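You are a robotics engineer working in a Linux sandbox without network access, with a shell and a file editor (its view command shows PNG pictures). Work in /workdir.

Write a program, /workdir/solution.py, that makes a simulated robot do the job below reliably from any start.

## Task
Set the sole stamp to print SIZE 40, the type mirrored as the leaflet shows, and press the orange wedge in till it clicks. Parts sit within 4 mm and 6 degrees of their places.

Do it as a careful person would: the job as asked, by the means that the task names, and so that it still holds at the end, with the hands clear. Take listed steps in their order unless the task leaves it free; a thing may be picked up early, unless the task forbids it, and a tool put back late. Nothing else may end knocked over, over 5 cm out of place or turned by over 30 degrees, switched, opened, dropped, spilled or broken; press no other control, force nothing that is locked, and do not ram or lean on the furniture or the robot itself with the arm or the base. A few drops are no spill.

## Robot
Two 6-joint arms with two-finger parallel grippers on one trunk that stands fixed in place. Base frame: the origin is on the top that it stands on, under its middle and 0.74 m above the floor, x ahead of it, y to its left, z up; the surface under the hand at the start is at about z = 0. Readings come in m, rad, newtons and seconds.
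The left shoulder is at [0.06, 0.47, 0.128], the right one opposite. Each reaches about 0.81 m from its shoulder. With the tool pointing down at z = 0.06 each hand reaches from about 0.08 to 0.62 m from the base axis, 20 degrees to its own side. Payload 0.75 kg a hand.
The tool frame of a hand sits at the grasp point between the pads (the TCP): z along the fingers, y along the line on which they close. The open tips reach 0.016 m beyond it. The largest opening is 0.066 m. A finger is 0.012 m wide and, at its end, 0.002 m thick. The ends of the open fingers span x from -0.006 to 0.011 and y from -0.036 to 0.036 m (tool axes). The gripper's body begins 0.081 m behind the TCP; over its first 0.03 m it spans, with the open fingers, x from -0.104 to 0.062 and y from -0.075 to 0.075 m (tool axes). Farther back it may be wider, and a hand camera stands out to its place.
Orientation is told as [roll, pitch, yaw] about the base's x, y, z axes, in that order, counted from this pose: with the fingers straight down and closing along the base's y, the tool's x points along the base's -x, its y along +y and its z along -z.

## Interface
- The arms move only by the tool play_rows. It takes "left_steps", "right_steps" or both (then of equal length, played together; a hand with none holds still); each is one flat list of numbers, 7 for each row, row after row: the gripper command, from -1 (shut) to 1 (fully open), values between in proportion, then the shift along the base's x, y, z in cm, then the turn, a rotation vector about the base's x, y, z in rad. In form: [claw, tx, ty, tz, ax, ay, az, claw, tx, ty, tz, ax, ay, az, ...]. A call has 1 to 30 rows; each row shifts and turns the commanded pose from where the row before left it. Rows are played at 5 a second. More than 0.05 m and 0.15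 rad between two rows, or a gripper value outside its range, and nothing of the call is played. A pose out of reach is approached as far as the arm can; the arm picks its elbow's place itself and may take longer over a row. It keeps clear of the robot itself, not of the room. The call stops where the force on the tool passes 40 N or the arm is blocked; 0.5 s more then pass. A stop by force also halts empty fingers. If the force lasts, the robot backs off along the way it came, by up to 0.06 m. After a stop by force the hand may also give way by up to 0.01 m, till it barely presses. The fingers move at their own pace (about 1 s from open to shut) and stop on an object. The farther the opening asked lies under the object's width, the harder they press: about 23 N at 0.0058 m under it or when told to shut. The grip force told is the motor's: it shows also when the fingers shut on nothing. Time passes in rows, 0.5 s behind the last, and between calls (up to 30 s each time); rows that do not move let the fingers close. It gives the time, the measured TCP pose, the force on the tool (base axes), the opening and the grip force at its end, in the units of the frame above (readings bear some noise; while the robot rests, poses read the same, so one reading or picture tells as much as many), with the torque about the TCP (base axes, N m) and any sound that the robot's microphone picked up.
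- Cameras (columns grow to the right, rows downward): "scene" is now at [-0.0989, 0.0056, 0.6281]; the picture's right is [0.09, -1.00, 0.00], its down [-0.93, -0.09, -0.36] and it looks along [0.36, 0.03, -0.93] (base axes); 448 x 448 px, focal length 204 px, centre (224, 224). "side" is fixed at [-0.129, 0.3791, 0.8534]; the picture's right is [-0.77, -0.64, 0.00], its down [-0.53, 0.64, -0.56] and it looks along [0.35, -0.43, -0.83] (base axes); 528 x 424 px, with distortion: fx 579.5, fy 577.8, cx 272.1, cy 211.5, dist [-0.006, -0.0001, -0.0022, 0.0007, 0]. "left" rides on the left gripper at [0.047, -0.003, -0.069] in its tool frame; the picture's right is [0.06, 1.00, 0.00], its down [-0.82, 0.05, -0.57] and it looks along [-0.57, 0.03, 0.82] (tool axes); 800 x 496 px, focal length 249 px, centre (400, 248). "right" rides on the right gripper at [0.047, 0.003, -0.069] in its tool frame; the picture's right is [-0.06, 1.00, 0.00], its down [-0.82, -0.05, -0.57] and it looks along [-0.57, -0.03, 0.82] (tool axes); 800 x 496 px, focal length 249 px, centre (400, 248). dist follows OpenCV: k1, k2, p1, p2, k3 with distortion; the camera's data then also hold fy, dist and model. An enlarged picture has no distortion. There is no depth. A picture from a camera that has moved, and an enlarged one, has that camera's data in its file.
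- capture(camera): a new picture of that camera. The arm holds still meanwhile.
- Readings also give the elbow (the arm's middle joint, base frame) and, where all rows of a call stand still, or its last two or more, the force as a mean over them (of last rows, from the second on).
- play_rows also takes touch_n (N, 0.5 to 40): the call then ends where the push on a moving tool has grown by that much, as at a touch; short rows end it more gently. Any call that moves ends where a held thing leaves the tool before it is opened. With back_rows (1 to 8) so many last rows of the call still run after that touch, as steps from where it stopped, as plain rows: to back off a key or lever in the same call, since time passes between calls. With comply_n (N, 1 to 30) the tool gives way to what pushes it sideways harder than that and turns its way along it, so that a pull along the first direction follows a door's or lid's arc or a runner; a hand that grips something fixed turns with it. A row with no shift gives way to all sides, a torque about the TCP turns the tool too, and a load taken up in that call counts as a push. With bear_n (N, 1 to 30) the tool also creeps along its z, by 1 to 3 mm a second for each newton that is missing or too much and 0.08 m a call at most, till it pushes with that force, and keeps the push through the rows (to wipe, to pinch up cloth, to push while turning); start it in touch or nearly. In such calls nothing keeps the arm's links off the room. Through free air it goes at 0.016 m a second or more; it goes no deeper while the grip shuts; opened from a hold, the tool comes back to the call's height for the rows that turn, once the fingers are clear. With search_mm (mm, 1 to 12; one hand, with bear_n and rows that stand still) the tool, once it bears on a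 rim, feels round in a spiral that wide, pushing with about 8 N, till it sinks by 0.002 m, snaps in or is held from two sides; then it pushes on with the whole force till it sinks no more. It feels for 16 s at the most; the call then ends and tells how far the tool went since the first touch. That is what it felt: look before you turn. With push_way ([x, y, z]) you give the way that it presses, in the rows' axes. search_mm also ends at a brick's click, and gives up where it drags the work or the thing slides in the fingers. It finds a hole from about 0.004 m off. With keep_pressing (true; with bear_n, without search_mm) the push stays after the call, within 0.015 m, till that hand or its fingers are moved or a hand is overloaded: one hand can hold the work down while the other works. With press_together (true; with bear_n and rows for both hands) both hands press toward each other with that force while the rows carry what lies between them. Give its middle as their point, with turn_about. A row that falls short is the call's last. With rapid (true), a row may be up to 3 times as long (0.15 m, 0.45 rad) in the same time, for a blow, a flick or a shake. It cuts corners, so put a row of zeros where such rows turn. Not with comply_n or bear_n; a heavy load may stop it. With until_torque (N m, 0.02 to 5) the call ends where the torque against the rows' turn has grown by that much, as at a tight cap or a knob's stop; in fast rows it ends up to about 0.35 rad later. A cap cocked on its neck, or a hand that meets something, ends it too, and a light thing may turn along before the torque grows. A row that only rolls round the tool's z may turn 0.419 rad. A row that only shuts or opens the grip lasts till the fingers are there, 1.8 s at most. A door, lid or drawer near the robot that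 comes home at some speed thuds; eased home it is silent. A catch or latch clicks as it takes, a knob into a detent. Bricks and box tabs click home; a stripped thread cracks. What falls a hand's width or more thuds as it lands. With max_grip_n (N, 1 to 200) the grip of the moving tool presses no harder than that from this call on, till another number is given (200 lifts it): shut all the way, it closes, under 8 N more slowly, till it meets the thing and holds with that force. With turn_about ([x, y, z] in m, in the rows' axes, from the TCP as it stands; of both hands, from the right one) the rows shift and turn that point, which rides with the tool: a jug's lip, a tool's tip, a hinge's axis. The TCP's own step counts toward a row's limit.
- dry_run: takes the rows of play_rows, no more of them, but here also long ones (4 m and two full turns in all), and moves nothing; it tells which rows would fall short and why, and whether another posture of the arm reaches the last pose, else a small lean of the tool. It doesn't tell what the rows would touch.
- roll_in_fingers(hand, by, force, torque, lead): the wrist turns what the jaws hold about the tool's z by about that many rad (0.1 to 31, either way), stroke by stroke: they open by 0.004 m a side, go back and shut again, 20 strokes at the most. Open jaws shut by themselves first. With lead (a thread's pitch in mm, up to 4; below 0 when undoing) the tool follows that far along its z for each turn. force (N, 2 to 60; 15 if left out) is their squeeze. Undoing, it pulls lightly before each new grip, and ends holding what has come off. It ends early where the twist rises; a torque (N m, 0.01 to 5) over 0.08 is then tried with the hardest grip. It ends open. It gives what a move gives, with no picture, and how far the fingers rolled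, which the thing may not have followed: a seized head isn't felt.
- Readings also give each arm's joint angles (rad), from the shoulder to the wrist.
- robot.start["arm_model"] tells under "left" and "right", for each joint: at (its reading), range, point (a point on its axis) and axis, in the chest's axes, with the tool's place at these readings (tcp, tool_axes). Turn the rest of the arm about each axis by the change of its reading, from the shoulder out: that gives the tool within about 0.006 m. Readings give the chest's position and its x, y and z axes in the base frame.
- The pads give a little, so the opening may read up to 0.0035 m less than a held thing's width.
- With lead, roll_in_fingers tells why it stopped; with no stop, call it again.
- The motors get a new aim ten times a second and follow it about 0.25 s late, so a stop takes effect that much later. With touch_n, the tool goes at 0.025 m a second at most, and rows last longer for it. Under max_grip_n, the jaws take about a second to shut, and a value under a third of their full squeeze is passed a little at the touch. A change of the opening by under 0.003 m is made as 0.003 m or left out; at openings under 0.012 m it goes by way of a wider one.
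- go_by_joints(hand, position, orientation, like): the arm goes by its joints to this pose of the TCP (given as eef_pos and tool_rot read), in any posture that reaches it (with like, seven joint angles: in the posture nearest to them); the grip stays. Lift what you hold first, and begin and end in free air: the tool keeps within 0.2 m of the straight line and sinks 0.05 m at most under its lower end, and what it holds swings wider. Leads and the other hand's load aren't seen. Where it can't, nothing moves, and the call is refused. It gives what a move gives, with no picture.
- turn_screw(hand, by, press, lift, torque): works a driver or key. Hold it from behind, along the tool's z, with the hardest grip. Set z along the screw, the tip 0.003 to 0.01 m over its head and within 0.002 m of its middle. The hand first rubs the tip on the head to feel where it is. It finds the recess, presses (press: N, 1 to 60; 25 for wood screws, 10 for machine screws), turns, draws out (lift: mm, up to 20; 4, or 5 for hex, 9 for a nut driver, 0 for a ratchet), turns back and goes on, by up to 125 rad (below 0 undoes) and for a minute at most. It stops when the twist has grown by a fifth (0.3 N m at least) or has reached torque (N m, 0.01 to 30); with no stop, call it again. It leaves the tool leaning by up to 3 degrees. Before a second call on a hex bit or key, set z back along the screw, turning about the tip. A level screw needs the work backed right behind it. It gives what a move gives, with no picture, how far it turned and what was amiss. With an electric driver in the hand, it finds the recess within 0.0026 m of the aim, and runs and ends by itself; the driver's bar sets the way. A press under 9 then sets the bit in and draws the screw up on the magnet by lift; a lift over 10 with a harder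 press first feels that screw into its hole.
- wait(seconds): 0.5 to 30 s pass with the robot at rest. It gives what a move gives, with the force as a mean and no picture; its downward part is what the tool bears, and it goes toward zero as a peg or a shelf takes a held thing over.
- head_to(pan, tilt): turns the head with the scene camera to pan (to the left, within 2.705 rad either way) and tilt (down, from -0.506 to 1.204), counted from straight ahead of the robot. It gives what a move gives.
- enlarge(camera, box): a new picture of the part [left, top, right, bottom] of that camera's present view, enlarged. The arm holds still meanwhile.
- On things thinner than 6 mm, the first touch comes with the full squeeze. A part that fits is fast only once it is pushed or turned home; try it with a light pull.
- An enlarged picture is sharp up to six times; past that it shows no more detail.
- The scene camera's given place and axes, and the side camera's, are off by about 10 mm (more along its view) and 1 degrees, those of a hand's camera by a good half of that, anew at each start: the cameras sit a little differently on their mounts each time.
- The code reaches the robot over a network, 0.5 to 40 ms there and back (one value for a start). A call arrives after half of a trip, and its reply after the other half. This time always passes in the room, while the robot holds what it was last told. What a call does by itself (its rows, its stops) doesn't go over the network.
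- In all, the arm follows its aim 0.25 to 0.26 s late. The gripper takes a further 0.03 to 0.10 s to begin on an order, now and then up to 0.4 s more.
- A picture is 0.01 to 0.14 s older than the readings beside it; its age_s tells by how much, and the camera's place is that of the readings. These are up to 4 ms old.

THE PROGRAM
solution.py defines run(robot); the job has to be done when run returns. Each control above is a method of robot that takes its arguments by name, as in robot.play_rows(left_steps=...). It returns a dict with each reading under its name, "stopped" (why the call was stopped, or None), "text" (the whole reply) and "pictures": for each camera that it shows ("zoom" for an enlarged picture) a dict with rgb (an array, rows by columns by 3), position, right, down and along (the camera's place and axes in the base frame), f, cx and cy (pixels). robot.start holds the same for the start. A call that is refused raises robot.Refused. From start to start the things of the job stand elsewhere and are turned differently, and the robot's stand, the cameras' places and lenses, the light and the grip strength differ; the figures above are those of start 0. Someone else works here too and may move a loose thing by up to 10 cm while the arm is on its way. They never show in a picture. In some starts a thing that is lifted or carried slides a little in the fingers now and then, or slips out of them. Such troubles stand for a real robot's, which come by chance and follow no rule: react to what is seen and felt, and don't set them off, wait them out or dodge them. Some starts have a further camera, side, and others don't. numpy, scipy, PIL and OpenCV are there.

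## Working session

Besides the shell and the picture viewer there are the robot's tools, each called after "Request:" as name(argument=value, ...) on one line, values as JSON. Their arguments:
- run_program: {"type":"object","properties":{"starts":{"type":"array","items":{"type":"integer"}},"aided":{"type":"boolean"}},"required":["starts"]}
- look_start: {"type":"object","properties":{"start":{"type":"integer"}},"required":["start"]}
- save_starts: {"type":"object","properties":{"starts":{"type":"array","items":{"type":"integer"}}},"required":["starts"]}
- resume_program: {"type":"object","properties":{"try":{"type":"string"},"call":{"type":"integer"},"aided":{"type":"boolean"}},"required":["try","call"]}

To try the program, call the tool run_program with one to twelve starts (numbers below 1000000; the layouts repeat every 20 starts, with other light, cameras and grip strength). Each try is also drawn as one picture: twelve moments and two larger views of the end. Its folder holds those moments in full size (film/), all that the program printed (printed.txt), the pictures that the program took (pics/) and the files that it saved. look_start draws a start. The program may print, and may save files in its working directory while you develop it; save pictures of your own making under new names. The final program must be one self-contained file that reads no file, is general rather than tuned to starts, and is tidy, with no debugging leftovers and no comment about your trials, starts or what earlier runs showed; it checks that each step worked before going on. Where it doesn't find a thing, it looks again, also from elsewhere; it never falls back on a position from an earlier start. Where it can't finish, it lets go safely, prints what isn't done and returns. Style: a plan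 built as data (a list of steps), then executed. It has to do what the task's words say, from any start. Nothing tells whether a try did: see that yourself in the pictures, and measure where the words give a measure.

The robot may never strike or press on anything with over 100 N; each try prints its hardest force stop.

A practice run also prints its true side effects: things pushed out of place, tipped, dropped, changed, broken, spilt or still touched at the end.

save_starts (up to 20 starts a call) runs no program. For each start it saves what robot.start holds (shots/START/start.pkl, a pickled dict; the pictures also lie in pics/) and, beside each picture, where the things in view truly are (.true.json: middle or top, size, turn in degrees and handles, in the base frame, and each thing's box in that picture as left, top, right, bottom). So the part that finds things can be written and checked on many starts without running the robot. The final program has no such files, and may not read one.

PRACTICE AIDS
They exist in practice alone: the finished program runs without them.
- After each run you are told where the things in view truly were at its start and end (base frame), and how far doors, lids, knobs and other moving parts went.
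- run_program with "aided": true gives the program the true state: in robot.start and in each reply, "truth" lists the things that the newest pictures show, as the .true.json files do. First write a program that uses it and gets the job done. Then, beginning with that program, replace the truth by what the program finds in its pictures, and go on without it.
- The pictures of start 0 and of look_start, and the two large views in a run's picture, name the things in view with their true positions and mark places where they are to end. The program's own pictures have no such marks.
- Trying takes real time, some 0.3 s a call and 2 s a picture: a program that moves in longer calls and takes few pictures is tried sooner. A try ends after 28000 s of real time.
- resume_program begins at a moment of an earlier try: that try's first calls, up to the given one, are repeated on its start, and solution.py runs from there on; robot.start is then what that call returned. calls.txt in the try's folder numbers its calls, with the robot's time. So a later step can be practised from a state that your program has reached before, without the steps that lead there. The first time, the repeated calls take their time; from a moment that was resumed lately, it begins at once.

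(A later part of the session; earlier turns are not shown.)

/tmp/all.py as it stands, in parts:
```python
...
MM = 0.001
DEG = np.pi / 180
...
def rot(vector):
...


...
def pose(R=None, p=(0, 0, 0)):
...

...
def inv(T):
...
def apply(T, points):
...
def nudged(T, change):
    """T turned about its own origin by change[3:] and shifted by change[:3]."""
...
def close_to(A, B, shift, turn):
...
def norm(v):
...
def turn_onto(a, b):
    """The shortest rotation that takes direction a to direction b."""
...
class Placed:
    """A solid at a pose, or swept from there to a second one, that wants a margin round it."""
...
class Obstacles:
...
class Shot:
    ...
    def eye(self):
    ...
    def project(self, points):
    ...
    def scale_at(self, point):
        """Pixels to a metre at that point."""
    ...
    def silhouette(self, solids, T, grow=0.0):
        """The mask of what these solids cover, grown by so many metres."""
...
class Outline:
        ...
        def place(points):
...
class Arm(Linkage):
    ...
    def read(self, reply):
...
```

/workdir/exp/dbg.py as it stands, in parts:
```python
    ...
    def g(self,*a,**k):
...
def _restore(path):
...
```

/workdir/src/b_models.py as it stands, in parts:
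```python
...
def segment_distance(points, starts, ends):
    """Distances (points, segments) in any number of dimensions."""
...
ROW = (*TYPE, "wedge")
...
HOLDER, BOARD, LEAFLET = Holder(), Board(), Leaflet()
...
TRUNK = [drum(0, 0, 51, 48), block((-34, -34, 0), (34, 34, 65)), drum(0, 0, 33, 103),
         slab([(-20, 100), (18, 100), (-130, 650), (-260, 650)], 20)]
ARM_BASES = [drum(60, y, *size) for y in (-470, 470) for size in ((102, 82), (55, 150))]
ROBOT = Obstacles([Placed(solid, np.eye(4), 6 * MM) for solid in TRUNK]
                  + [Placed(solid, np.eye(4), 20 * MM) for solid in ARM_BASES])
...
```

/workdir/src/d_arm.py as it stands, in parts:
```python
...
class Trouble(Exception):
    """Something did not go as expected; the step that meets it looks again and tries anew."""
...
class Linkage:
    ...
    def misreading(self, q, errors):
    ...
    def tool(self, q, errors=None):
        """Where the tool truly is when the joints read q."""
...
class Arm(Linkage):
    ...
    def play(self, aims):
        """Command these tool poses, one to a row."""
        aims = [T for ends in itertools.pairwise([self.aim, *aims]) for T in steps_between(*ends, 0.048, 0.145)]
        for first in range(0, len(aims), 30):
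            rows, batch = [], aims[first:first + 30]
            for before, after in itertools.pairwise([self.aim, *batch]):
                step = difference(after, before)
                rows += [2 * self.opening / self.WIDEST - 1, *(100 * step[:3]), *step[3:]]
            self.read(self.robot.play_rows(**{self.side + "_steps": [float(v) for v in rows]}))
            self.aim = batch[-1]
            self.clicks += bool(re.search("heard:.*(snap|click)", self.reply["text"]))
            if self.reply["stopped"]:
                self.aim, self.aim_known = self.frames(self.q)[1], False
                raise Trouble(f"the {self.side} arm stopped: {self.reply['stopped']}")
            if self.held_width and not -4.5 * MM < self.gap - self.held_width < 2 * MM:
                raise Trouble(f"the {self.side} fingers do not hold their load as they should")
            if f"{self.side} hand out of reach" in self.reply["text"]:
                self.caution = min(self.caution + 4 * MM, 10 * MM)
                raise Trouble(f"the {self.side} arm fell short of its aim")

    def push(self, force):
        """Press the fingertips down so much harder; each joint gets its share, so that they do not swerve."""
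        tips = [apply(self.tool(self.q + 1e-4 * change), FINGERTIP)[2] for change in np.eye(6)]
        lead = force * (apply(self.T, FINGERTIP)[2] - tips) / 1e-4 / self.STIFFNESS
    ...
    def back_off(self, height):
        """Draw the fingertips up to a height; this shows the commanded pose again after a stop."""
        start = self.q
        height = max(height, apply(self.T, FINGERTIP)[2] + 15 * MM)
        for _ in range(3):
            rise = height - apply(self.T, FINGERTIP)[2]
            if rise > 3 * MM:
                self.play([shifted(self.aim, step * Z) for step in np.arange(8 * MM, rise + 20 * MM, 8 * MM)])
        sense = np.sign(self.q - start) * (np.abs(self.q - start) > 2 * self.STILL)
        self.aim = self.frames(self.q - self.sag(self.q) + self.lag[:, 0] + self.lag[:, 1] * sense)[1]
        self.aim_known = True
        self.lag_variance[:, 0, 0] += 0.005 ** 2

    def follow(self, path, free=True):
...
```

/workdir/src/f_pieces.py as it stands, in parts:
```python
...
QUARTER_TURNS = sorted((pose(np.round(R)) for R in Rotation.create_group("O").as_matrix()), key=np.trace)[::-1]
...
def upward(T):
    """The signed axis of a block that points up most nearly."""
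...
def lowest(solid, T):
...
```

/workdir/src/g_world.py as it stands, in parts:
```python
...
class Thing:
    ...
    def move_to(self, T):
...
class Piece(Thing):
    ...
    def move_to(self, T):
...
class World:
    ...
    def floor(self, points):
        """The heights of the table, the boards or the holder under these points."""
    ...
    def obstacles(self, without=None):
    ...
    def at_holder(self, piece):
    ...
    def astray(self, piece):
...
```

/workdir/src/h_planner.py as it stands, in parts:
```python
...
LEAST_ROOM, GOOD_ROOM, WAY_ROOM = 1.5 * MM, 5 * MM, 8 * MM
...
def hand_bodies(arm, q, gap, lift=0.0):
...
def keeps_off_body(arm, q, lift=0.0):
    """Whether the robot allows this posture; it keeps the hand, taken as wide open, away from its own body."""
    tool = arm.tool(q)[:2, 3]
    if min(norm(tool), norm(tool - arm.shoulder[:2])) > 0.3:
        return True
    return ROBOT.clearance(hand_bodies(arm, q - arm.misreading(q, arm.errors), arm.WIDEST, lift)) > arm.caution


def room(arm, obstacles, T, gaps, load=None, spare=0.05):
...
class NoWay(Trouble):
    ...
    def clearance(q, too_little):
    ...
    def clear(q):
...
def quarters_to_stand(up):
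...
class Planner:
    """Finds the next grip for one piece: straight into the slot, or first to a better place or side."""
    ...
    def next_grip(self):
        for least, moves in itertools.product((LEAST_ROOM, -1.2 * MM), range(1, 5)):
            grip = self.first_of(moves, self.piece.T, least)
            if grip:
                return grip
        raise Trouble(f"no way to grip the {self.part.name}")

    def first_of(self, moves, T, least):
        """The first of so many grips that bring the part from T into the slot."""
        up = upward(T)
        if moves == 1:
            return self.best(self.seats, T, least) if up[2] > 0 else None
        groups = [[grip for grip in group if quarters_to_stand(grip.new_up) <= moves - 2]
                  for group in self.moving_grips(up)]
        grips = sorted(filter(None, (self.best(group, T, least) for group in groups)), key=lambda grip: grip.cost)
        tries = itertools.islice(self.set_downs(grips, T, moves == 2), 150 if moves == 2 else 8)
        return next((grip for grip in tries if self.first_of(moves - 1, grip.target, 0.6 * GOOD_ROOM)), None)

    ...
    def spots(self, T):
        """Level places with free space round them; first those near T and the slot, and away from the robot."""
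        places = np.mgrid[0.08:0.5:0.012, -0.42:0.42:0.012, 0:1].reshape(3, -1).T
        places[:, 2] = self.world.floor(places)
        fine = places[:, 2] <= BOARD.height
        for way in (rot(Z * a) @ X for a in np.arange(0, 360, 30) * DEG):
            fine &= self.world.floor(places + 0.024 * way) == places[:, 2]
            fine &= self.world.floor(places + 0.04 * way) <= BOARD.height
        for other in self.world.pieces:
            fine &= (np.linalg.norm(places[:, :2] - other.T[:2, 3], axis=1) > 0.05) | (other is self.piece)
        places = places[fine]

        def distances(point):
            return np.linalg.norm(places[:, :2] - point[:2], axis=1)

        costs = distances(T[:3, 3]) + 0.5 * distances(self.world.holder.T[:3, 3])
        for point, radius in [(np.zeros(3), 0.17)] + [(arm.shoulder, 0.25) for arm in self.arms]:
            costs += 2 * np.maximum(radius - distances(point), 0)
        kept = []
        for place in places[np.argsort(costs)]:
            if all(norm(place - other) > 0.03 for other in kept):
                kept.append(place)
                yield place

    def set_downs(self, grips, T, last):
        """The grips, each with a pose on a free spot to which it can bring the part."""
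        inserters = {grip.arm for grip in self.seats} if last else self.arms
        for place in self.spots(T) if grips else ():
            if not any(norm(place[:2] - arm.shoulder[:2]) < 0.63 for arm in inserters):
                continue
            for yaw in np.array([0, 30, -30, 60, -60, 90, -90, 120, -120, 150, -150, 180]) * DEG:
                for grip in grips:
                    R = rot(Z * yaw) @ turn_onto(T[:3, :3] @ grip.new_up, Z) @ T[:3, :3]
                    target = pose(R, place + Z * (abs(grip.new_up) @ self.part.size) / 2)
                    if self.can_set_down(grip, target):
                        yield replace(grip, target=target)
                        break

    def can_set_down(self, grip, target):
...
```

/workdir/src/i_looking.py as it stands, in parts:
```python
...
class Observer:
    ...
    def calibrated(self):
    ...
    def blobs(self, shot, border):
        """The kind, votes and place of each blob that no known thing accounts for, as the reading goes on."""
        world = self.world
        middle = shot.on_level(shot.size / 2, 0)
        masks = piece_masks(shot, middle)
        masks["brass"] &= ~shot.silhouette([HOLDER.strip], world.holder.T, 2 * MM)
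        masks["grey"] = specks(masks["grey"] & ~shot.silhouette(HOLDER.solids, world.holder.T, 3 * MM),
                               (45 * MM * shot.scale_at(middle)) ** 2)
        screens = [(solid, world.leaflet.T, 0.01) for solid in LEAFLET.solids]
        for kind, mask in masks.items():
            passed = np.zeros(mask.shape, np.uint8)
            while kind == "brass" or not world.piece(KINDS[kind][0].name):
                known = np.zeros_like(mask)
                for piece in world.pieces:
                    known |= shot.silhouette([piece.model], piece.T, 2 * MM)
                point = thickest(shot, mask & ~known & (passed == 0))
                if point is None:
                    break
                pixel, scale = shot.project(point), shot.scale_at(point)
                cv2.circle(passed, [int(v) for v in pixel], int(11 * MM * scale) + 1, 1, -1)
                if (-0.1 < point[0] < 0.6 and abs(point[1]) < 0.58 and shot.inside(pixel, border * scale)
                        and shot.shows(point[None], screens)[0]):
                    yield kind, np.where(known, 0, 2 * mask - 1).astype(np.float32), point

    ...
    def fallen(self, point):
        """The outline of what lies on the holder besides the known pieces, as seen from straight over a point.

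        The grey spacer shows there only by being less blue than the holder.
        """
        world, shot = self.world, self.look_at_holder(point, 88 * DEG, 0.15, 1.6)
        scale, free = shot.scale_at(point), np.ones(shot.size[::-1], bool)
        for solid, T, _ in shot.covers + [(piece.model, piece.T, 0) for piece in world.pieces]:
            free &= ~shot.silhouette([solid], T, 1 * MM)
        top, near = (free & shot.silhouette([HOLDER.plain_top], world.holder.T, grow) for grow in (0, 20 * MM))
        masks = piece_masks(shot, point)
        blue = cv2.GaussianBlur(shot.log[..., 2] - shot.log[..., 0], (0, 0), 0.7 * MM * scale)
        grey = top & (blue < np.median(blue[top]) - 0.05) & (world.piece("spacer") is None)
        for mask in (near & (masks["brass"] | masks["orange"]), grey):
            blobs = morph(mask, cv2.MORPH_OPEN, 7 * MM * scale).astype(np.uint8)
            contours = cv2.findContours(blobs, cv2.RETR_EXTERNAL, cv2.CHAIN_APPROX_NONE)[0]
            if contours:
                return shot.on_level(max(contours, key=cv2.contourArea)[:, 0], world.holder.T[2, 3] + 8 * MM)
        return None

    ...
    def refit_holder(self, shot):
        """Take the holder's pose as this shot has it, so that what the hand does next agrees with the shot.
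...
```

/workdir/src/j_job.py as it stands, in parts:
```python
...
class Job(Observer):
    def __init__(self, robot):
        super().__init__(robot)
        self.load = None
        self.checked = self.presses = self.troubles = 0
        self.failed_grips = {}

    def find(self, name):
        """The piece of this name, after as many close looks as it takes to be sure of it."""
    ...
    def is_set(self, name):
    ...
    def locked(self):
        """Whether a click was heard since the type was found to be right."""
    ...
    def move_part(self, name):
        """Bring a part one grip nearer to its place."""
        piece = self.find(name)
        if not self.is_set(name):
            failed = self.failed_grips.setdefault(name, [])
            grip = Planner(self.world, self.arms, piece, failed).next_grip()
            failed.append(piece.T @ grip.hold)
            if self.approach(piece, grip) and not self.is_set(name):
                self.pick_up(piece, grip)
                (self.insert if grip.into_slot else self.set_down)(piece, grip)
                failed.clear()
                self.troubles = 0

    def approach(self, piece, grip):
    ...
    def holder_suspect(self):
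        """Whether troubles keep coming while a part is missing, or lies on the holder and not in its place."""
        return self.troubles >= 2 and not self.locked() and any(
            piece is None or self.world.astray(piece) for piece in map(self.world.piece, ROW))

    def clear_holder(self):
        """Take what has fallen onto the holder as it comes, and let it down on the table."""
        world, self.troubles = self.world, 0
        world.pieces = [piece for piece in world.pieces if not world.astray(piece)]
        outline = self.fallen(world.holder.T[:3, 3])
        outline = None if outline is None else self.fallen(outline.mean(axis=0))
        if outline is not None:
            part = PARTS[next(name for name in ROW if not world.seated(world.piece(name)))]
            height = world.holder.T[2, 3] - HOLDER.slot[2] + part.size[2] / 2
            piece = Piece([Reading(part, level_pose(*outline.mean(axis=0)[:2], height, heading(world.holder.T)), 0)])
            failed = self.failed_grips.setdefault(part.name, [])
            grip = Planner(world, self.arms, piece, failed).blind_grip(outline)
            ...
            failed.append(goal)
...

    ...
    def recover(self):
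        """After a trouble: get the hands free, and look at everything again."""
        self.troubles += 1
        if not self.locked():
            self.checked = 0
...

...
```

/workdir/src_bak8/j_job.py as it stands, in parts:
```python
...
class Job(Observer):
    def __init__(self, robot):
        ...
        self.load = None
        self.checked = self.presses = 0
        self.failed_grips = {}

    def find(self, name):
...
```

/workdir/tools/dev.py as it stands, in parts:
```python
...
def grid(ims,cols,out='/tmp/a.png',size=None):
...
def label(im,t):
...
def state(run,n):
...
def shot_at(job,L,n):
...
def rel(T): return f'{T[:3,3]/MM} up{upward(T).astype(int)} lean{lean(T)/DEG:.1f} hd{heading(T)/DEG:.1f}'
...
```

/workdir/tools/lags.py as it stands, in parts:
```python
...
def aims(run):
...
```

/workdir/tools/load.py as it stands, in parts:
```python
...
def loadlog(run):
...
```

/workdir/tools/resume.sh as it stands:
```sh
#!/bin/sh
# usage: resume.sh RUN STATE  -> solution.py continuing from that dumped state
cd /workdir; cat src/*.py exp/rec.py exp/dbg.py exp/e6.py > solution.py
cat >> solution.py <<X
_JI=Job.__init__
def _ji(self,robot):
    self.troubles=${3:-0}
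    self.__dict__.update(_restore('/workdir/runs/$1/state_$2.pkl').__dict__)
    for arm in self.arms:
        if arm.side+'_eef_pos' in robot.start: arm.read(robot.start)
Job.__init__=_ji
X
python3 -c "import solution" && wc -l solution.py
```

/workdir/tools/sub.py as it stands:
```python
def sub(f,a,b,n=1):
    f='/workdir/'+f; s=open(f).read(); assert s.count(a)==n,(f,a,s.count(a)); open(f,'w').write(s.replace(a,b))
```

```bash
cd /workdir && cat > /tmp/t.py <<'E'
exec(open('/workdir/tools/dev.py').read())
L=loadlog('runs/028_start89')
prev=None
for n in list(range(1055,1126)):
    e=L[n]; r=e['r']
    if 'left_eef_pos' not in r: continue
    if 'left_steps' in e['kw']:
        rows=np.array(e['kw']['left_steps']).reshape(-1,7)
        p=np.array(r['left_eef_pos'])*1000
        print(n,len(rows),rows[:,1:4].sum(axis=0)*10,'moved',p-prev if prev is not None else None,'at',p,r.get('left_tool_rot'),r['stopped'] and 'STOP', 'reach' in r['text'])
        if 'reach' in r['text'] or r['stopped']: print(np.cumsum(rows[:,1:4],axis=0)[17:]*10)
    prev=np.array(r['left_eef_pos'])*1000
E
python3 /tmp/t.py
```

```text
1067 30 [-337.95    2.46 -201.82] moved [-307.6  -67.5 -173.2] at [-83.7 355.9 104.1] [0.004, 0.229, -0.586] STOP False
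[[-213.44 -140.3  -126.48]
 [-238.21 -131.32 -136.56]
 [-260.41 -119.33 -146.14]
 [-279.5  -105.22 -155.1 ]
 [-295.27  -89.98 -163.34]
 [-307.8   -74.49 -170.8 ]
 [-317.4   -59.51 -177.43]
 [-324.48  -45.59 -183.24]
 [-329.54  -33.07 -188.26]
 [-333.04  -22.1  -192.53]
 [-335.4   -12.64 -196.14]
 [-336.95   -4.54 -199.2 ]
 [-337.95    2.46 -201.82]]
1068 4 [ 0.  0. 32.] moved [ 0.2 -0.1 30.4] at [-83.5 355.8 134.5] [0.007, 0.227, -0.6] None False
1069 26 [296.16  80.46 144.78] moved [291.8  73.7 145.5] at [208.3 429.5 280. ] [0.005, 0.037, 0.056] None False
1080 30 [ 186.12 -297.93 -101.33] moved [ 185.2 -293.1 -106.7] at [393.7 137.  175.7] [0.082, 0.152, -2.101] None False
1081 17 [ -33.16 -139.92 -107.67] moved [ -30.3 -136.9 -108.4] at [363.4   0.1  67.3] [-0.005, 0.239, -2.967] None False
1082 2 [-3.07 -1.29 -6.02] moved [-4.2 -2.3 -6.8] at [359.2  -2.2  60.5] [-0.021, 0.236, -2.976] None False
1083 3 [ 7.28  2.95 15.79] moved [2.5 2.8 1.6] at [361.7   0.6  62.1] [-0.028, 0.236, -2.97] None False
1084 2 [-5.76 -4.37  1.61] moved [-0.6 -1.6  2.3] at [361.1  -1.   64.4] [-0.023, 0.236, -2.969] None False
1085 7 [  1.78   4.23 -42.15] moved [  0.8  -2.  -22.2] at [361.9  -3.   42.2] [-0.01, 0.237, -2.962] None False
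1086 2 [0. 0. 0.] moved [-0.3  0.7 -0.2] at [361.6  -2.3  42. ] [-0.016, 0.238, -2.964] None False
1087 7 [ 0.79 -3.15 48.82] moved [-0.1  0.6 27.7] at [361.5  -1.7  69.7] [-0.018, 0.241, -2.965] None False
1088 30 [-49.13 353.69 192.86] moved [-44.2 344.5 213.7] at [317.3 342.8 283.4] [0.047, 0.03, -0.775] None False
1089 17 [-101.04   79.07    3.79] moved [-101.9   81.5    7.1] at [215.4 424.3 290.5] [-0.007, 0.045, 0.033] None False
1097 30 [-339.3    11.54 -206.84] moved [-311.6  -65.3 -175.6] at [-96.2 359.  114.9] [-0.011, 0.25, -0.653] STOP False
[[-218.19 -140.17 -124.64]
 [-243.23 -130.07 -135.58]
 [-265.52 -116.92 -146.01]
 [-284.52 -101.68 -155.77]
 [-300.05  -85.36 -164.76]
 [-312.22  -68.91 -172.9 ]
 [-321.37  -53.09 -180.15]
 [-327.97  -38.46 -186.5 ]
 [-332.54  -25.36 -191.99]
 [-335.57  -13.92 -196.67]
 [-337.5    -4.09 -200.62]
 [-338.66    4.3  -203.97]
 [-339.3    11.54 -206.84]]
1098 4 [ 0.  0. 32.] moved [ 0.   0.2 30.9] at [-96.2 359.2 145.8] [-0.007, 0.251, -0.656] None False
1099 26 [322.8   71.89 132.84] moved [318.5  65.6 133.7] at [222.3 424.8 279.5] [-0.005, 0.019, 0.044] None False
1109 30 [-331.04   21.93 -206.43] moved [-310.5  -50.5 -170.2] at [-88.2 374.3 109.3] [0.003, 0.244, -0.728] None True
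[[-220.61 -130.09 -128.9 ]
 [-244.49 -119.26 -139.22]
 [-265.52 -105.58 -149.04]
 [-283.26  -90.02 -158.25]
 [-297.58  -73.56 -166.72]
 [-308.62  -57.11 -174.4 ]
 [-316.75  -41.41 -181.23]
 [-322.46  -26.97 -187.23]
 [-326.27  -14.09 -192.41]
 [-328.66   -2.88 -196.82]
 [-330.05    6.72 -200.56]
 [-330.76   14.89 -203.72]
 [-331.04   21.93 -206.43]]
1110 28 [324.27 -22.84 206.27] moved [325.9 -23.9 198.2] at [237.7 350.4 307.5] [-0.086, 0.021, 0.148] None False
1115 8 [-10.05  11.38  -7.23] moved [-9.5 12.1 -1. ] at [228.2 362.5 306.5] [-0.059, 0.024, 0.157] None False
1119 8 [-1.86  5.28 -1.8 ] moved [-1.   4.6 -0.6] at [226.6 368.4 304.8] [-0.049, 0.019, 0.162] None False
1124 30 [ 183.19 -419.01 -178.09] moved [ 181.9 -296.2  -63.5] at [407.6  72.7 240.1] [-0.042, -0.009, 0.281] None True
[[ 175.97 -269.91  -37.89]
 [ 182.14 -292.44  -53.69]
 [ 186.43 -313.54  -69.94]
 [ 189.05 -332.78  -86.08]
 [ 190.29 -349.89 -101.58]
 [ 190.5  -364.74 -115.99]
 [ 189.99 -377.36 -129.01]
 [ 189.05 -387.87 -140.45]
 [ 187.91 -396.52 -150.3 ]
 [ 186.71 -403.59 -158.69]
 [ 185.52 -409.45 -165.87]
 [ 184.36 -414.46 -172.19]
 [ 183.19 -419.01 -178.09]]
1125 30 [-184.43  422.3   176.86] moved [ 1.6  2.3 -0.2] at [409.2  75.  239.9] [-0.037, -0.012, 0.286] None True
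[[ -47.21  319.48  243.42]
 [ -66.18  339.85  239.57]
 [ -85.11  357.63  233.8 ]
 [-103.2   372.67  226.69]
 [-119.8   385.03  218.86]
 [-134.49  394.93  210.95]
 [-147.07  402.71  203.42]
 [-157.54  408.71  196.62]
 [-166.12  413.33  190.69]
 [-173.15  416.91  185.57]
 [-179.08  419.79  181.07]
 [-184.43  422.3   176.86]
 [-184.43  422.3   176.86]]
```

```bash
cd /workdir && cp -r src src_bak9 && cat > solution.py <<'E'
import numpy as np
def show(r):
    print(np.round(np.array(r['left_eef_pos'])*1000), [l for l in r['text'].split('\n') if 'reach' in l or 'topped' in l])
def run(robot):
    show(robot.start)
    show(robot.play_rows(left_steps=[1,0,0,1,0,0,0]*12))
    show(robot.play_rows(left_steps=[1,0,0,0.2,0,0,0]*20+[1,0,0,-0.4,0,0,0]*10))
    show(robot.play_rows(left_steps=[1,0,0,0.2,0,0,0]*20+[1,0,1,-1,0,0,0]*10))
    show(robot.play_rows(left_steps=[1,0,0,0.2,0,0,0]*30))
    show(robot.play_rows(left_steps=[1,0,0,-3,0,0,0]*3))
    show(robot.play_rows(left_steps=[1,0,0,0,0,0,0]*3))
E
```

```text
(no output)
```

Request:
run_program(starts=[0], aided=true)

```text
start 0: the program ran to its end; ended at 8 s after 6 calls; force stops 0; side effects: none; picture: runs/029_start0/film.png
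truly, at the start (base frame, m): type holder middle [0.247, 0.021, 0.014], turned -174.0 degrees; letter z type middle [0.318, -0.286, 0.021], turned -66.0 degrees; letter s type middle [0.232, -0.171, 0.021], turned -139.0 degrees; letter e type middle [0.269, -0.257, 0.021], turned -38.0 degrees; letter i type middle [0.273, -0.114, 0.006], turned -82.0 degrees; figure four type middle [0.272, 0.352, 0.013], turned -26.0 degrees; figure nought type middle [0.317, 0.337, 0.008], turned 158.0 degrees; type spacer middle [0.238, 0.239, 0.02], turned -95.0 degrees; lock wedge middle [0.313, 0.164, 0.016], turned -11.0 degrees; figure seven type middle [0.277, 0.22, 0.021], turned -90.0 degrees; letter r type middle [0.277, -0.22, 0.021], turned -90.0 degrees; figure three type middle [0.205, 0.274, 0.021], turned -90.0 degrees; figure board middle [0.235, 0.22, 0.004], turned -90.0 degrees; letter l type middle [0.205, -0.22, 0.021], turned -90.0 degrees; letter board middle [0.235, -0.22, 0.004], turned -90.0 degrees; stamp leaflet middle [0.499, 0.051, 0.133], turned -81.0 degrees
truly, at the end (base frame, m): type holder middle [0.247, 0.021, 0.014], turned -174.0 degrees; letter z type middle [0.318, -0.286, 0.021], turned -66.0 degrees; letter s type middle [0.232, -0.171, 0.021], turned -139.0 degrees; letter e type middle [0.269, -0.257, 0.021], turned -38.0 degrees; letter i type middle [0.273, -0.114, 0.006], turned -82.0 degrees; figure four type middle [0.272, 0.352, 0.013], turned -26.0 degrees; figure nought type middle [0.317, 0.337, 0.008], turned 158.0 degrees; type spacer middle [0.238, 0.239, 0.02], turned -95.0 degrees; lock wedge middle [0.313, 0.164, 0.016], turned -11.0 degrees; figure seven type middle [0.277, 0.22, 0.021], turned -90.0 degrees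; letter r type middle [0.277, -0.22, 0.021], turned -90.0 degrees; letter l type middle [0.205, -0.22, 0.021], turned -90.0 degrees; figure three type middle [0.205, 0.274, 0.021], turned -90.0 degrees; figure board middle [0.235, 0.22, 0.004], turned -90.0 degrees; letter board middle [0.235, -0.22, 0.004], turned -90.0 degrees; stamp leaflet middle [0.499, 0.051, 0.133], turned -81.0 degrees
[288. 206. 291.] []
[290. 203. 386.] ['left hand out of reach, approached as far as the arm can: row 10 (row 10: joint 5 at its end (1 is at the shoulder); short by 0.007 m and 0.0 rad)']
[290. 203. 386.] ['left hand out of reach, approached as far as the arm can: row 3 (row 3: joint 5 at its end (1 is at the shoulder); short by 0.004 m and 0.0 rad)']
[290. 202. 388.] ['left hand out of reach, approached as far as the arm can: row 3 (row 3: joint 5 at its end (1 is at the shoulder); short by 0.004 m and 0.0 rad)']
[290. 202. 388.] ['left hand out of reach, approached as far as the arm can: row 3 (row 3: joint 5 at its end (1 is at the shoulder); short by 0.004 m and 0.0 rad)']
[288. 206. 300.] []
[288. 206. 299.] []
```

```bash
cd /workdir && cat > /tmp/e.py <<'E'
exec(open('/workdir/tools/sub.py').read())
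sub('src/d_arm.py','''            rows, batch = [], aims[first:first + 30]
''','''            rows, batch, start = [], aims[first:first + 30], self.q
''')
sub('src/d_arm.py','''            if self.held_width and not -4.5 * MM < self.gap - self.held_width < 2 * MM:
                raise Trouble(f"the {self.side} fingers do not hold their load as they should")
            if f"{self.side} hand out of reach" in self.reply["text"]:
                self.caution = min(self.caution + 4 * MM, 10 * MM)
                raise Trouble(f"the {self.side} arm fell short of its aim")
''','''            if f"{self.side} hand out of reach" in self.reply["text"]:
                self.caution = min(self.caution + 4 * MM, 10 * MM)
                self.infer_aim(start)
                raise Trouble(f"the {self.side} arm fell short of its aim")
            if self.held_width and not -4.5 * MM < self.gap - self.held_width < 2 * MM:
                raise Trouble(f"the {self.side} fingers do not hold their load as they should")
''')
sub('src/d_arm.py','''        """Draw the fingertips up to a height; this shows the commanded pose again after a stop."""
''','''        """Draw the fingertips up to a height, after a stop."""
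''')
sub('src/d_arm.py','''rise + 20 * MM, 8 * MM)])
        sense =''','''rise + 20 * MM, 8 * MM)])
        self.infer_aim(start)

    def infer_aim(self, start):
        """Work out the commanded pose from where the arm has come to rest in free air, coming from start."""
        sense =''')
# fallen: mask the strip
sub('src/i_looking.py','''        for solid, T, _ in shot.covers + [(piece.model, piece.T, 0) for piece in world.pieces]:
            free &= ~shot.silhouette([solid], T, 1 * MM)
''','''        scale, free = shot.scale_at(point), ~shot.silhouette([HOLDER.strip], world.holder.T, 1.5 * MM)
        for solid, T, _ in shot.covers + [(piece.model, piece.T, 0) for piece in world.pieces]:
            free &= ~shot.silhouette([solid], T, 1 * MM)
''')
sub('src/i_looking.py','''        scale, free = shot.scale_at(point), np.ones(shot.size[::-1], bool)
''','')
sub('src/i_looking.py','if (-0.1 < point[0] < 0.6','if (0 < point[0] < 0.6')
sub('src/h_planner.py','''        return True
    return ROBOT.clearance(hand_bodies(arm, q - arm.misreading(q, arm.errors), arm.WIDEST, lift)) > arm.caution
''','''        return True
    bodies = hand_bodies(arm, q - arm.misreading(q, arm.errors), arm.WIDEST, lift)
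    return tool[0] > 0 and ROBOT.clearance(bodies) > arm.caution
''')
# flag instead of counter
sub('src/j_job.py','''        self.checked = self.presses = self.troubles = 0
''','''        self.checked = self.presses = 0
        self.move_failed = False
''')
sub('src/j_job.py','''        piece = self.find(name)
        if not self.is_set(name):
''','''        self.move_failed = True
        piece = self.find(name)
        if not self.is_set(name):
''')
sub('src/j_job.py','''                failed.clear()
                self.troubles = 0
''','''                failed.clear()
        self.move_failed = False
''')
sub('src/j_job.py','''        """Whether troubles keep coming while a part is missing, or lies on the holder and not in its place."""
        return self.troubles >= 2 and not self.locked() and any(
            piece is None or self.world.astray(piece) for piece in map(self.world.piece, ROW))
''','''        """Whether a failed move has left a part missing, or lying on the holder and not in its place."""
        return self.move_failed and any(
            piece is None or self.world.astray(piece) for piece in map(self.world.piece, ROW))
''')
sub('src/j_job.py','world, self.troubles = self.world, 0','world, self.move_failed = self.world, False')
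sub('src/j_job.py','''        self.troubles += 1
''','')
sub('tools/resume.sh','self.troubles=${3:-0}','self.move_failed=${3:-False}')
E
python3 /tmp/e.py && sed -n 1,20p tools/plantest.py; cat tools/tumtest.py | head -40; cat tools/movetest.py
```

```text
exec(open('/workdir/tools/dev.py').read())
import time,pickle,json,sys
NAME={'z':'Z','s':'S','e':'E','i':'I','four':'4','nought':'0','spacer':'spacer','wedge':'wedge','seven':'7','r':'R','three':'3','l':'L'}
class FR: pass
def truth_of(s):
    D={}
    for f in glob.glob(f'/workdir/shots/{s}/pics/*.true.json'):
        for t in json.load(open(f))['things']: D[t['name']]=t
    return list(D.values())
def true_pose(t,part,flip=0):
    yaw=t['yaw']*DEG; c=np.array(t['centre']); h=t['foot_top_z'][1]-t['foot_top_z'][0]
    if t['tilt']<45: return pose(rot(Z*yaw),c)
    if part.name=='wedge':
        return pose(rot(Z*yaw)@rot(Y*t['tilt']*DEG),c)
    if abs(h-0.022)<0.0012 and part.size[0]<0.0205: return pose(rot(Z*(yaw+np.pi*flip))@rot(X*np.pi/2),c)
    return pose(rot(Z*(yaw+np.pi*flip))@rot(Y*np.pi/2),c)
def world_of(truth,flip=0):
    w=World(); w.doubt=0; w.holder=Thing(HOLDER,true_holder(truth))
    for t in truth:
        n=t['name']
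exec(open('/workdir/tools/dev.py').read())
import time
CASES=[(10,83,'4'),(10,89,'4'),(10,95,'4'),(10,129,'4'),(14,61,'0'),(14,66,'0'),(14,69,'0'),(14,469,'I'),(14,514,'I'),(14,649,'I'),(19,160,'E'),(19,162,'E'),(19,164,'E'),(19,173,'E'),(19,210,'E'),(5,633,'spacer'),(5,1127,'spacer'),(2,81,'4'),(76,63,'0'),(76,289,'S')]
_logs={}
def case(s,n,nm):
    run=f'runs/026_start{s}'; L=_logs.setdefault(run,None) or loadlog(run); _logs[run]=L
    job=state(run,n-1); shot,arm=shot_at(job,L,n)
    t=next(t for e in L[n::-1] for t in (e['r'].get('truth') or []) if t['name'].startswith(_NAME[nm]))
    th=next([t] for e in L[n::-1] for t in (e['r'].get('truth') or []) if t['name']=='type holder')
    w=job.world
    w.pieces=[p for p in w.pieces if w.seated(p) and p.model.name!=nm or not w.at_holder(p)]
    job.refit_holder(shot)
    point=apply(w.holder.T@inv(true_holder(th)),t['centre'])
    return job,shot,point,t
def crop(shot,point,items,text):
    im=draw(shot,items); c=shot.project(point); h=0.035*shot.scale_at(point)
    M=np.array([[150/h,0,150-150/h*c[0]],[0,150/h,150-150/h*c[1]]])
    return label(cv2.warpAffine(im,M,(300,300),flags=cv2.INTER_CUBIC),text)
exec(open('/workdir/tools/dev.py').read())
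import time
seed=int(sys.argv[1]); rng=np.random.default_rng(seed); T0=time.time(); out=[]
fs=[f for f in sorted(glob.glob('runs/02[45]*/state_*.pkl'))]
while time.time()-T0<float(sys.argv[2]):
    f=fs[rng.integers(len(fs))]; job=_restore(f); w=job.world
    if not job.calibrated() or job.load: continue
    name=next((n for n in ROW if not job.is_set(n)),None); piece=name and w.piece(name)
    if not piece or w.at_holder(piece): continue
    level=w.floor(piece.T[None,:3,3])[0]
    ob=Obstacles([b for b in w.obstacles(without=piece).bodies[1:]]+[Placed(s,np.eye(4)) for s in TRUNK+ARM_BASES])
    for _ in range(30):
        T=nudged(piece.T,np.r_[rot(Z*rng.uniform(0,7))@X*rng.uniform(0.05,0.1),Z*rng.uniform(-0.2,0.2)])
        if np.all(w.floor(apply(T,piece.model.corners))==level) and T[0,3]>0.03:
            o=Obstacles([b for b in ob.bodies if b.high[2]>level+2*MM])
            if o.clearance([Placed(piece.model,T)])>4*MM: break
    else: continue
    gap=o.clearance([Placed(piece.model,T)],0.05); piece.move_to(T); t0=time.process_time()
    try: g=Planner(w,job.arms,piece).next_grip(); c=g.cost/MM
    except Trouble: c=np.inf
    out.append((f,name,T,gap,c,time.process_time()-t0))
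    if c>99: print(f[5:],name,rel(T),f'gap {gap/MM:.0f} cost {c:.1f} {out[-1][-1]:.0f}s',flush=True)
print(len(out),'samples',sum(o[4]>99 for o in out),'fail'); pickle.dump(out,open(f'data/move{seed}.pk','wb'))
```

```bash
cd /workdir && cat > /tmp/e.py <<'E'
exec(open('/workdir/tools/sub.py').read())
sub('src/j_job.py','''        return self.move_failed and any(
''','''        return self.move_failed and not self.locked() and any(
''')
E
python3 /tmp/e.py; cat > /tmp/t.py <<'E'
exec(open('/workdir/tools/dev.py').read())
import time
for run,n,name in (('runs/028_start91',158,'4'),('runs/028_start93',396,'Z')):
    job=state(run,n); w=job.world; p=w.piece(name)
    print(run,rel(p.T),'holder',rel(w.holder.T),'leaflet',rel(w.leaflet.T))
    P=Planner(w,job.arms,p); print('seats',len(P.seats),{g.arm.side for g in P.seats})
    t=time.process_time(); sp=list(P.spots(p.T)); print(len(sp),time.process_time()-t,[tuple((s[:2]*1000).round()) for s in sp[:14]])
    for least in (LEAST_ROOM,):
        for moves in (1,2,3,4):
            t=time.process_time(); g=P.first_of(moves,p.T,least); print(moves,g and (g.arm.side,rel(g.target),g.new_up),round(time.process_time()-t,2))
E
python3 /tmp/t.py
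```

```text
runs/028_start91 [315.74 -25.96   9.5 ] up[1 0 0] lean0.0 hd-175.3 holder [222.88 -43.74  28.38] up[0 0 1] lean0.6 hd65.1 leaflet [368.78 -50.89   0.  ] up[0 0 1] lean0.0 hd-92.7
seats 28 {'left', 'right'}
202 0.7134106459999998 [(np.float64(320.0), np.float64(-24.0)), (np.float64(296.0), np.float64(-60.0)), (np.float64(332.0), np.float64(-60.0)), (np.float64(332.0), np.float64(12.0)), (np.float64(356.0), np.float64(-24.0)), (np.float64(284.0), np.float64(-96.0)), (np.float64(320.0), np.float64(-96.0)), (np.float64(368.0), np.float64(-60.0)), (np.float64(368.0), np.float64(12.0)), (np.float64(356.0), np.float64(-96.0)), (np.float64(392.0), np.float64(-24.0)), (np.float64(284.0), np.float64(-132.0)), (np.float64(320.0), np.float64(-132.0)), (np.float64(392.0), np.float64(-84.0))]
1 None 0.0
2 None 0.23
3 None 1.86
4 None 18.44
runs/028_start93 [368.8   -0.77  13.  ] up[ 0  0 -1] lean0.0 hd-67.5 holder [307.48  53.37  28.27] up[0 0 1] lean0.6 hd26.1 leaflet [428.31 163.57   0.  ] up[0 0 1] lean0.0 hd-92.7
seats 64 {'left', 'right'}
202 0.6967435500000008 [(np.float64(368.0), np.float64(0.0)), (np.float64(356.0), np.float64(-36.0)), (np.float64(404.0), np.float64(12.0)), (np.float64(392.0), np.float64(-24.0)), (np.float64(428.0), np.float64(-12.0)), (np.float64(428.0), np.float64(36.0)), (np.float64(392.0), np.float64(-60.0)), (np.float64(428.0), np.float64(-48.0)), (np.float64(452.0), np.float64(12.0)), (np.float64(440.0), np.float64(72.0)), (np.float64(416.0), np.float64(-84.0)), (np.float64(464.0), np.float64(48.0)), (np.float64(464.0), np.float64(-24.0)), (np.float64(428.0), np.float64(108.0))]
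1 None 0.0
2 None 0.02
3 None 2.35
4 ('left', '[368.   0.  13.] up[ 0  0 -1] lean0.0 hd-67.5', array([-0., -0., -1.])) 2.7
```

```bash
cd /workdir && cat > tools/seqtest.py <<'E'
exec(open('/workdir/tools/dev.py').read())
import time
seed=int(sys.argv[1]); rng=np.random.default_rng(seed); out=[]
fs=[f for f in sorted(glob.glob('runs/02[45]*/state_*.pkl'))]
while len(out)<int(sys.argv[2]):
    f=fs[rng.integers(len(fs))]; job=_restore(f); w=job.world
    if not job.calibrated() or job.load: continue
    name=next((n for n in ROW if not job.is_set(n)),None); piece=name and w.piece(name)
    if not piece or w.at_holder(piece): continue
    ob=Obstacles([b for b in w.obstacles(without=piece).bodies[1:]]+[Placed(s,np.eye(4)) for s in TRUNK+ARM_BASES])
    for _ in range(60):
        R=rot(Z*rng.uniform(0,7))@QUARTER_TURNS[rng.integers(24)][:3,:3]
        p=w.holder.T[:3,3]*(1,1,0)+np.r_[rng.uniform(-0.14,0.14,2),0]; level=w.floor(p[None])[0]
        T=pose(R,p); T[2,3]+=level-lowest(piece.model,T)
        if level<=BOARD.height and np.all(w.floor(apply(T,piece.model.corners))==level) and T[0,3]>0.08:
            o=Obstacles([b for b in ob.bodies if b.high[2]>level+2*MM])
            if o.clearance([Placed(piece.model,T)])>4*MM: break
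    else: continue
    noise=rng.normal(0,1,(10,3))*(1.5*MM,1.5*MM,3*DEG)
    gap=o.clearance([Placed(piece.model,T)],0.05); piece.move_to(T); t0=time.process_time(); res='loop'
    for k in range(7):
        try: g=Planner(w,job.arms,piece).next_grip()
        except Trouble: res='fail'; break
        if g.into_slot: res='ok'; break
        piece.move_to(nudged(g.target,np.r_[noise[k,:2],0,0,0,noise[k,2]]))
    out.append((res,k+1-quarters_to_stand(upward(T)),time.process_time()-t0))
    if res!='ok' or out[-1][1]>2 or out[-1][2]>15: print(len(out),f[5:],name,rel(T),f'gap {gap/MM:.0f}',res,k+1,f'{out[-1][-1]:.0f}s',flush=True)
print(len(out),'samples',{r:sum(o[0]==r for o in out) for r in('ok','fail','loop')},'extra moves',np.mean([o[1]-1 for o in out if o[0]=='ok']),'cpu',np.mean([o[2] for o in out]))
E
(timeout 550 python3 tools/seqtest.py 1 50 > /tmp/s1.txt 2>&1 &) ; timeout 550 python3 tools/seqtest.py 2 50 > /tmp/s2.txt 2>&1; sleep 20; cat /tmp/s1.txt /tmp/s2.txt
```

```text
5 025_start72/state_185.pkl Z [233.35 -85.61  11.  ] up[0 1 0] lean0.0 hd-130.1 gap 6 ok 4 12s
18 025_start85/state_257.pkl wedge [135.32  25.58  11.  ] up[0 1 0] lean0.0 hd177.2 gap 14 ok 4 22s
29 024_start55/state_158.pkl I [404.79 110.87  11.  ] up[ 0 -1  0] lean0.0 hd-42.1 gap 11 ok 4 10s
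50 samples {'ok': 50, 'fail': 0, 'loop': 0} extra moves 0.44 cpu 3.2714863439600004
2 025_start71/state_268.pkl I [333.17 -12.34   5.5 ] up[-1  0  0] lean0.0 hd0.0 gap 12 fail 1 55s
22 024_start39/state_267.pkl wedge [323.53 150.79  17.  ] up[ 0  0 -1] lean0.0 hd166.3 gap 12 fail 1 43s
25 025_start51/state_321.pkl wedge [288.58 -49.01  11.  ] up[0 1 0] lean0.0 hd113.9 gap 15 ok 4 12s
27 024_start55/state_238.pkl wedge [371.13 -14.17   8.  ] up[-1  0  0] lean0.0 hd0.0 gap 33 ok 4 8s
50 samples {'ok': 48, 'fail': 2, 'loop': 0} extra moves 0.5416666666666666 cpu 5.224804045679998
```

```bash
cd /workdir && cat > /tmp/e.py <<'E'
exec(open('/workdir/tools/sub.py').read())
sub('src/h_planner.py','''        for least, moves in itertools.product((LEAST_ROOM, -1.2 * MM), range(1, 5)):
            grip = self.first_of(moves, self.piece.T, least)
''','''        for least, moves in itertools.product((LEAST_ROOM, -1.2 * MM), range(1, 5)):
            grip = self.seats and self.first_of(moves, self.piece.T, least)
''')
sub('src/h_planner.py','''        tries = itertools.islice(self.set_downs(grips, T, moves == 2), 150 if moves == 2 else 8)
''','''        tries = itertools.islice(self.set_downs(grips, T, moves == 2), {2: 150, 3: 20, 4: 8}[moves])
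''')
sub('src/h_planner.py','''        """Level places with free space round them; first those near T and the slot, and away from the robot."""
''','''        """Level places with free space round them; first those near T and the slot, and out in the open."""
''')
sub('src/h_planner.py','''        costs = distances(T[:3, 3]) + 0.5 * distances(self.world.holder.T[:3, 3])
''','''        to_leaflet = segment_distance(places, *apply(self.world.leaflet.T, LEAFLET.corners[:2, None]))[:, 0]
        costs = distances(T[:3, 3]) + 0.5 * distances(self.world.holder.T[:3, 3])
        costs += 2 * np.maximum(0.12 - to_leaflet, 0) + (apply(inv(self.world.leaflet.T), places)[:, 1] > 0)
''')
sub('src/h_planner.py','''        """The grips, each with a pose on a free spot to which it can bring the part."""
        inserters = {grip.arm for grip in self.seats} if last else self.arms
        for place in self.spots(T) if grips else ():
            if not any(norm(place[:2] - arm.shoulder[:2]) < 0.63 for arm in inserters):
                continue
            for yaw in np.array([0, 30, -30, 60, -60, 90, -90, 120, -120, 150, -150, 180]) * DEG:
                for grip in grips:
                    R = rot(Z * yaw) @ turn_onto(T[:3, :3] @ grip.new_up, Z) @ T[:3, :3]
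                    target = pose(R, place + Z * (abs(grip.new_up) @ self.part.size) / 2)
                    if self.can_set_down(grip, target):
                        yield replace(grip, target=target)
                        break
''','''        """The grips, each with a new pose on a free spot to which it can bring the part."""
        inserters = {grip.arm for grip in self.seats} if last else self.arms
        yaws = sorted(np.arange(-150, 181, 30) if last else (0, 45, -45, 110, -110, 180), key=abs)
        for place in self.spots(T) if grips else ():
            if not any(norm(place[:2] - arm.shoulder[:2]) < 0.63 for arm in inserters):
                continue
            for yaw in yaws:
                for grip in grips:
                    R = rot(Z * yaw * DEG) @ turn_onto(T[:3, :3] @ grip.new_up, Z) @ T[:3, :3]
                    target = pose(R, place + Z * (abs(grip.new_up) @ self.part.size) / 2)
                    if not close_to(target, T, 0.02, 20 * DEG) and self.can_set_down(grip, target):
                        yield replace(grip, target=target)
                        break
''')
E
python3 /tmp/e.py; python3 /tmp/t.py | cut -c1-250; (timeout 500 python3 tools/seqtest.py 1 50 > /tmp/s1.txt 2>&1 &) ; timeout 500 python3 tools/seqtest.py 2 50 > /tmp/s2.txt 2>&1; sleep 20; cat /tmp/s1.txt /tmp/s2.txt
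```

```text
runs/028_start91 [315.74 -25.96   9.5 ] up[1 0 0] lean0.0 hd-175.3 holder [222.88 -43.74  28.38] up[0 0 1] lean0.6 hd65.1 leaflet [368.78 -50.89   0.  ] up[0 0 1] lean0.0 hd-92.7
seats 28 {'right', 'left'}
194 0.5572704940000002 [(np.float64(296.0), np.float64(-60.0)), (np.float64(284.0), np.float64(-96.0)), (np.float64(320.0), np.float64(-24.0)), (np.float64(176.0), np.float64(48.0)), (np.float64(260.0), np.float64(-144.0)), (np.float64(248.0), np.flo
1 None 0.0
2 None 0.27
3 ('left', '[176.   48.    9.5] up[1 0 0] lean0.0 hd139.7', array([1., 0., 0.])) 3.69
4 ('right', '[296.  -60.    9.5] up[1 0 0] lean0.0 hd-175.3', array([1., 0., 0.])) 3.41
runs/028_start93 [368.8   -0.77  13.  ] up[ 0  0 -1] lean0.0 hd-67.5 holder [307.48  53.37  28.27] up[0 0 1] lean0.6 hd26.1 leaflet [428.31 163.57   0.  ] up[0 0 1] lean0.0 hd-92.7
seats 64 {'right', 'left'}
200 0.5647675120000013 [(np.float64(344.0), np.float64(-12.0)), (np.float64(236.0), np.float64(-48.0)), (np.float64(308.0), np.float64(-108.0)), (np.float64(380.0), np.float64(0.0)), (np.float64(356.0), np.float64(-48.0)), (np.float64(272.0), np.floa
1 None 0.0
2 None 0.02
3 ('right', '[236. -48.  11.] up[0 1 0] lean0.0 hd-112.5', array([-0.,  1., -0.])) 0.79
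4 ('left', '[344. -12.  13.] up[ 0  0 -1] lean0.0 hd-67.5', array([-0., -0., -1.])) 1.55
50 samples {'ok': 50, 'fail': 0, 'loop': 0} extra moves 0.36 cpu 1.8865042362400004
16 025_start78/state_196.pkl I [363.94 -49.11  11.  ] up[0 1 0] lean0.0 hd83.8 gap 28 ok 4 3s
19 024_start42/state_085.pkl spacer [277.94   2.92  11.  ] up[ 0 -1  0] lean0.0 hd-102.7 gap 31 ok 4 6s
27 024_start55/state_238.pkl wedge [371.13 -14.17   8.  ] up[-1  0  0] lean0.0 hd0.0 gap 33 ok 4 4s
39 024_start70/state_124.pkl E [326.61 -53.33   7.  ] up[1 0 0] lean0.0 hd0.0 gap 14 ok 4 6s
50 samples {'ok': 50, 'fail': 0, 'loop': 0} extra moves 0.52 cpu 2.3358918114600002
```

```bash
cd /workdir && grep -n "fallen" runs/028_start{86,89,92,91,93,88}/trace.txt | cut -c1-140 | awk -F: '{c[$1]++; if(c[$1]<=6) print}'
```

```text
runs/028_start86/trace.txt:170:[312]   fallen (array([-58.9, -28.3,   7.7]), array([ 59.5, -20.7,   8.1]))
runs/028_start86/trace.txt:172:[314]   fallen (array([-55.9, -27.3,   7.6]), array([ 55.1, -21.6,   8.2]))
runs/028_start86/trace.txt:192:[540]   fallen (array([-58.9, -28.3,   7.6]), array([ 59.7, -20.7,   8.2]))
runs/028_start86/trace.txt:194:[542]   fallen (array([-37.3, -27.2,   7.5]), array([ 57.1, -21.6,   8.1]))
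runs/028_start86/trace.txt:207:[761]   fallen (array([-59. , -28.3,   7.6]), array([ 59.7, -20.6,   8.2]))
runs/028_start86/trace.txt:209:[763]   fallen (array([-54.2, -27.2,   7.5]), array([ 58. , -21.6,   8.2]))
runs/028_start89/trace.txt:178:[354]   fallen (array([-59.4, -28.2,   7.5]), array([ 58. , -20.8,   8.2]))
runs/028_start89/trace.txt:180:[356]   fallen (array([-33.5, -27.2,   7.7]), array([ -9.3, -21.6,   7.9]))
runs/028_start89/trace.txt:201:[579]   fallen (array([-59.2, -28.2,   7.5]), array([ 58.1, -20.7,   8.2]))
runs/028_start89/trace.txt:203:[581]   fallen (array([-27.5, -27.1,   7.8]), array([ -5.2, -21.5,   7.9]))
runs/028_start89/trace.txt:225:[714]   fallen (array([-59.2, -28.1,   7.5]), array([ 58. , -20.7,   8.3]))
runs/028_start89/trace.txt:227:[716]   fallen (array([-35.8, -27.2,   7.7]), array([ -2. , -21.6,   8. ]))
runs/028_start92/trace.txt:204:[365]   fallen (array([-58.4, -28.2,   7.8]), array([ 59.2, -20.9,   8.2]))
runs/028_start92/trace.txt:206:[367]   fallen (array([-58.3, -29.5,   7.8]), array([ 59. , -22.4,   8.1]))
runs/028_start92/trace.txt:219:[564]   fallen (array([-58.2, -28.3,   7.6]), array([ 59.4, -20.9,   8.2]))
runs/028_start92/trace.txt:221:[566]   fallen (array([-58.4, -29.8,   7.8]), array([ 58.9, -22.6,   8.1]))
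runs/028_start92/trace.txt:234:[764]   fallen (array([-58.3, -28.3,   7.6]), array([ 59.5, -20.9,   8.1]))
runs/028_start92/trace.txt:236:[766]   fallen (array([-58.4, -29.7,   7.8]), array([ 58.9, -22.5,   8. ]))
runs/028_start91/trace.txt:99:[126]   fallen (array([-39.2, -12.5,   8.1]), array([-12.5,  14.9,   8.4]))
runs/028_start91/trace.txt:101:[128]   fallen (array([-36.8, -12.6,   8.1]), array([-13. ,  14.6,   8.4]))
runs/028_start93/trace.txt:57:[77]   fallen (array([-44.2,   6.1,   8.1]), array([-18.4,  21.5,   8.2]))
runs/028_start93/trace.txt:59:[79]   fallen (array([-40.1,   4.8,   8.1]), array([-15.9,  35.7,   8.3]))
runs/028_start88/trace.txt:240:[314]   fallen (array([  1. , -12.2,   8. ]), array([21.1, 11.6,  8.1]))
runs/028_start88/trace.txt:242:[316]   fallen (array([  1.4, -12.1,   8. ]), array([20.3, 11.5,  8.1]))
```

```bash
cd /workdir && cat > tools/fallentest.py <<'E'
exec(open('/workdir/tools/dev.py').read())
ims=[]
for s,n in ((86,312),(86,314),(89,354),(89,579),(92,365),(92,564),(91,126),(93,77),(88,314)):
    run=f'runs/028_start{s}'; L=loadlog(run); job=state(run,n); w=job.world
    shot,arm=shot_at(job,L,n); w.pieces=[p for p in w.pieces if not w.astray(p)]
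    def lah(*a): job.refit_holder(shot); return shot
    job.look_at_holder=lah
    o=job.fallen(w.holder.T[:3,3]); im=np.clip(shot.rgb,0,255).astype('u1').copy()
    if o is not None:
        cv2.polylines(im,[shot.project(o).astype(np.int32)],True,(255,0,0),1); q=apply(inv(w.holder.T),o); print(s,n,q.min(0)/MM,q.max(0)/MM)
    else: print(s,n,None)
    c=shot.project(w.holder.T[:3,3]); h=0.085*shot.scale_at(w.holder.T[:3,3])
    M=np.array([[250/h,0,250-250/h*c[0]],[0,250/h,170-250/h*c[1]]])
    ims.append(label(cv2.warpAffine(im,M,(500,340),flags=cv2.INTER_CUBIC),f'{s} {n}'))
grid(ims,3)
E
python3 tools/fallentest.py
```

```text
86 312 [-15.46   2.85   8.  ] [12.77 29.22  8.13]
86 314 None
89 354 [-22.53 -13.77   7.79] [-11.73  16.16   8.  ]
89 579 [-22.89 -13.6    7.81] [-11.04  16.24   7.99]
92 365 [ -8.5  -13.03   7.93] [15.54 10.24  8.03]
92 564 [ -8.26 -13.18   7.89] [15.95 10.67  8.05]
91 126 [-39.23 -12.51   8.1 ] [-12.53  14.92   8.45]
93 77 [-44.16   6.14   8.09] [-18.41  21.48   8.2 ]
88 314 [  1.01 -12.21   8.  ] [21.06 11.6   8.1 ]
```

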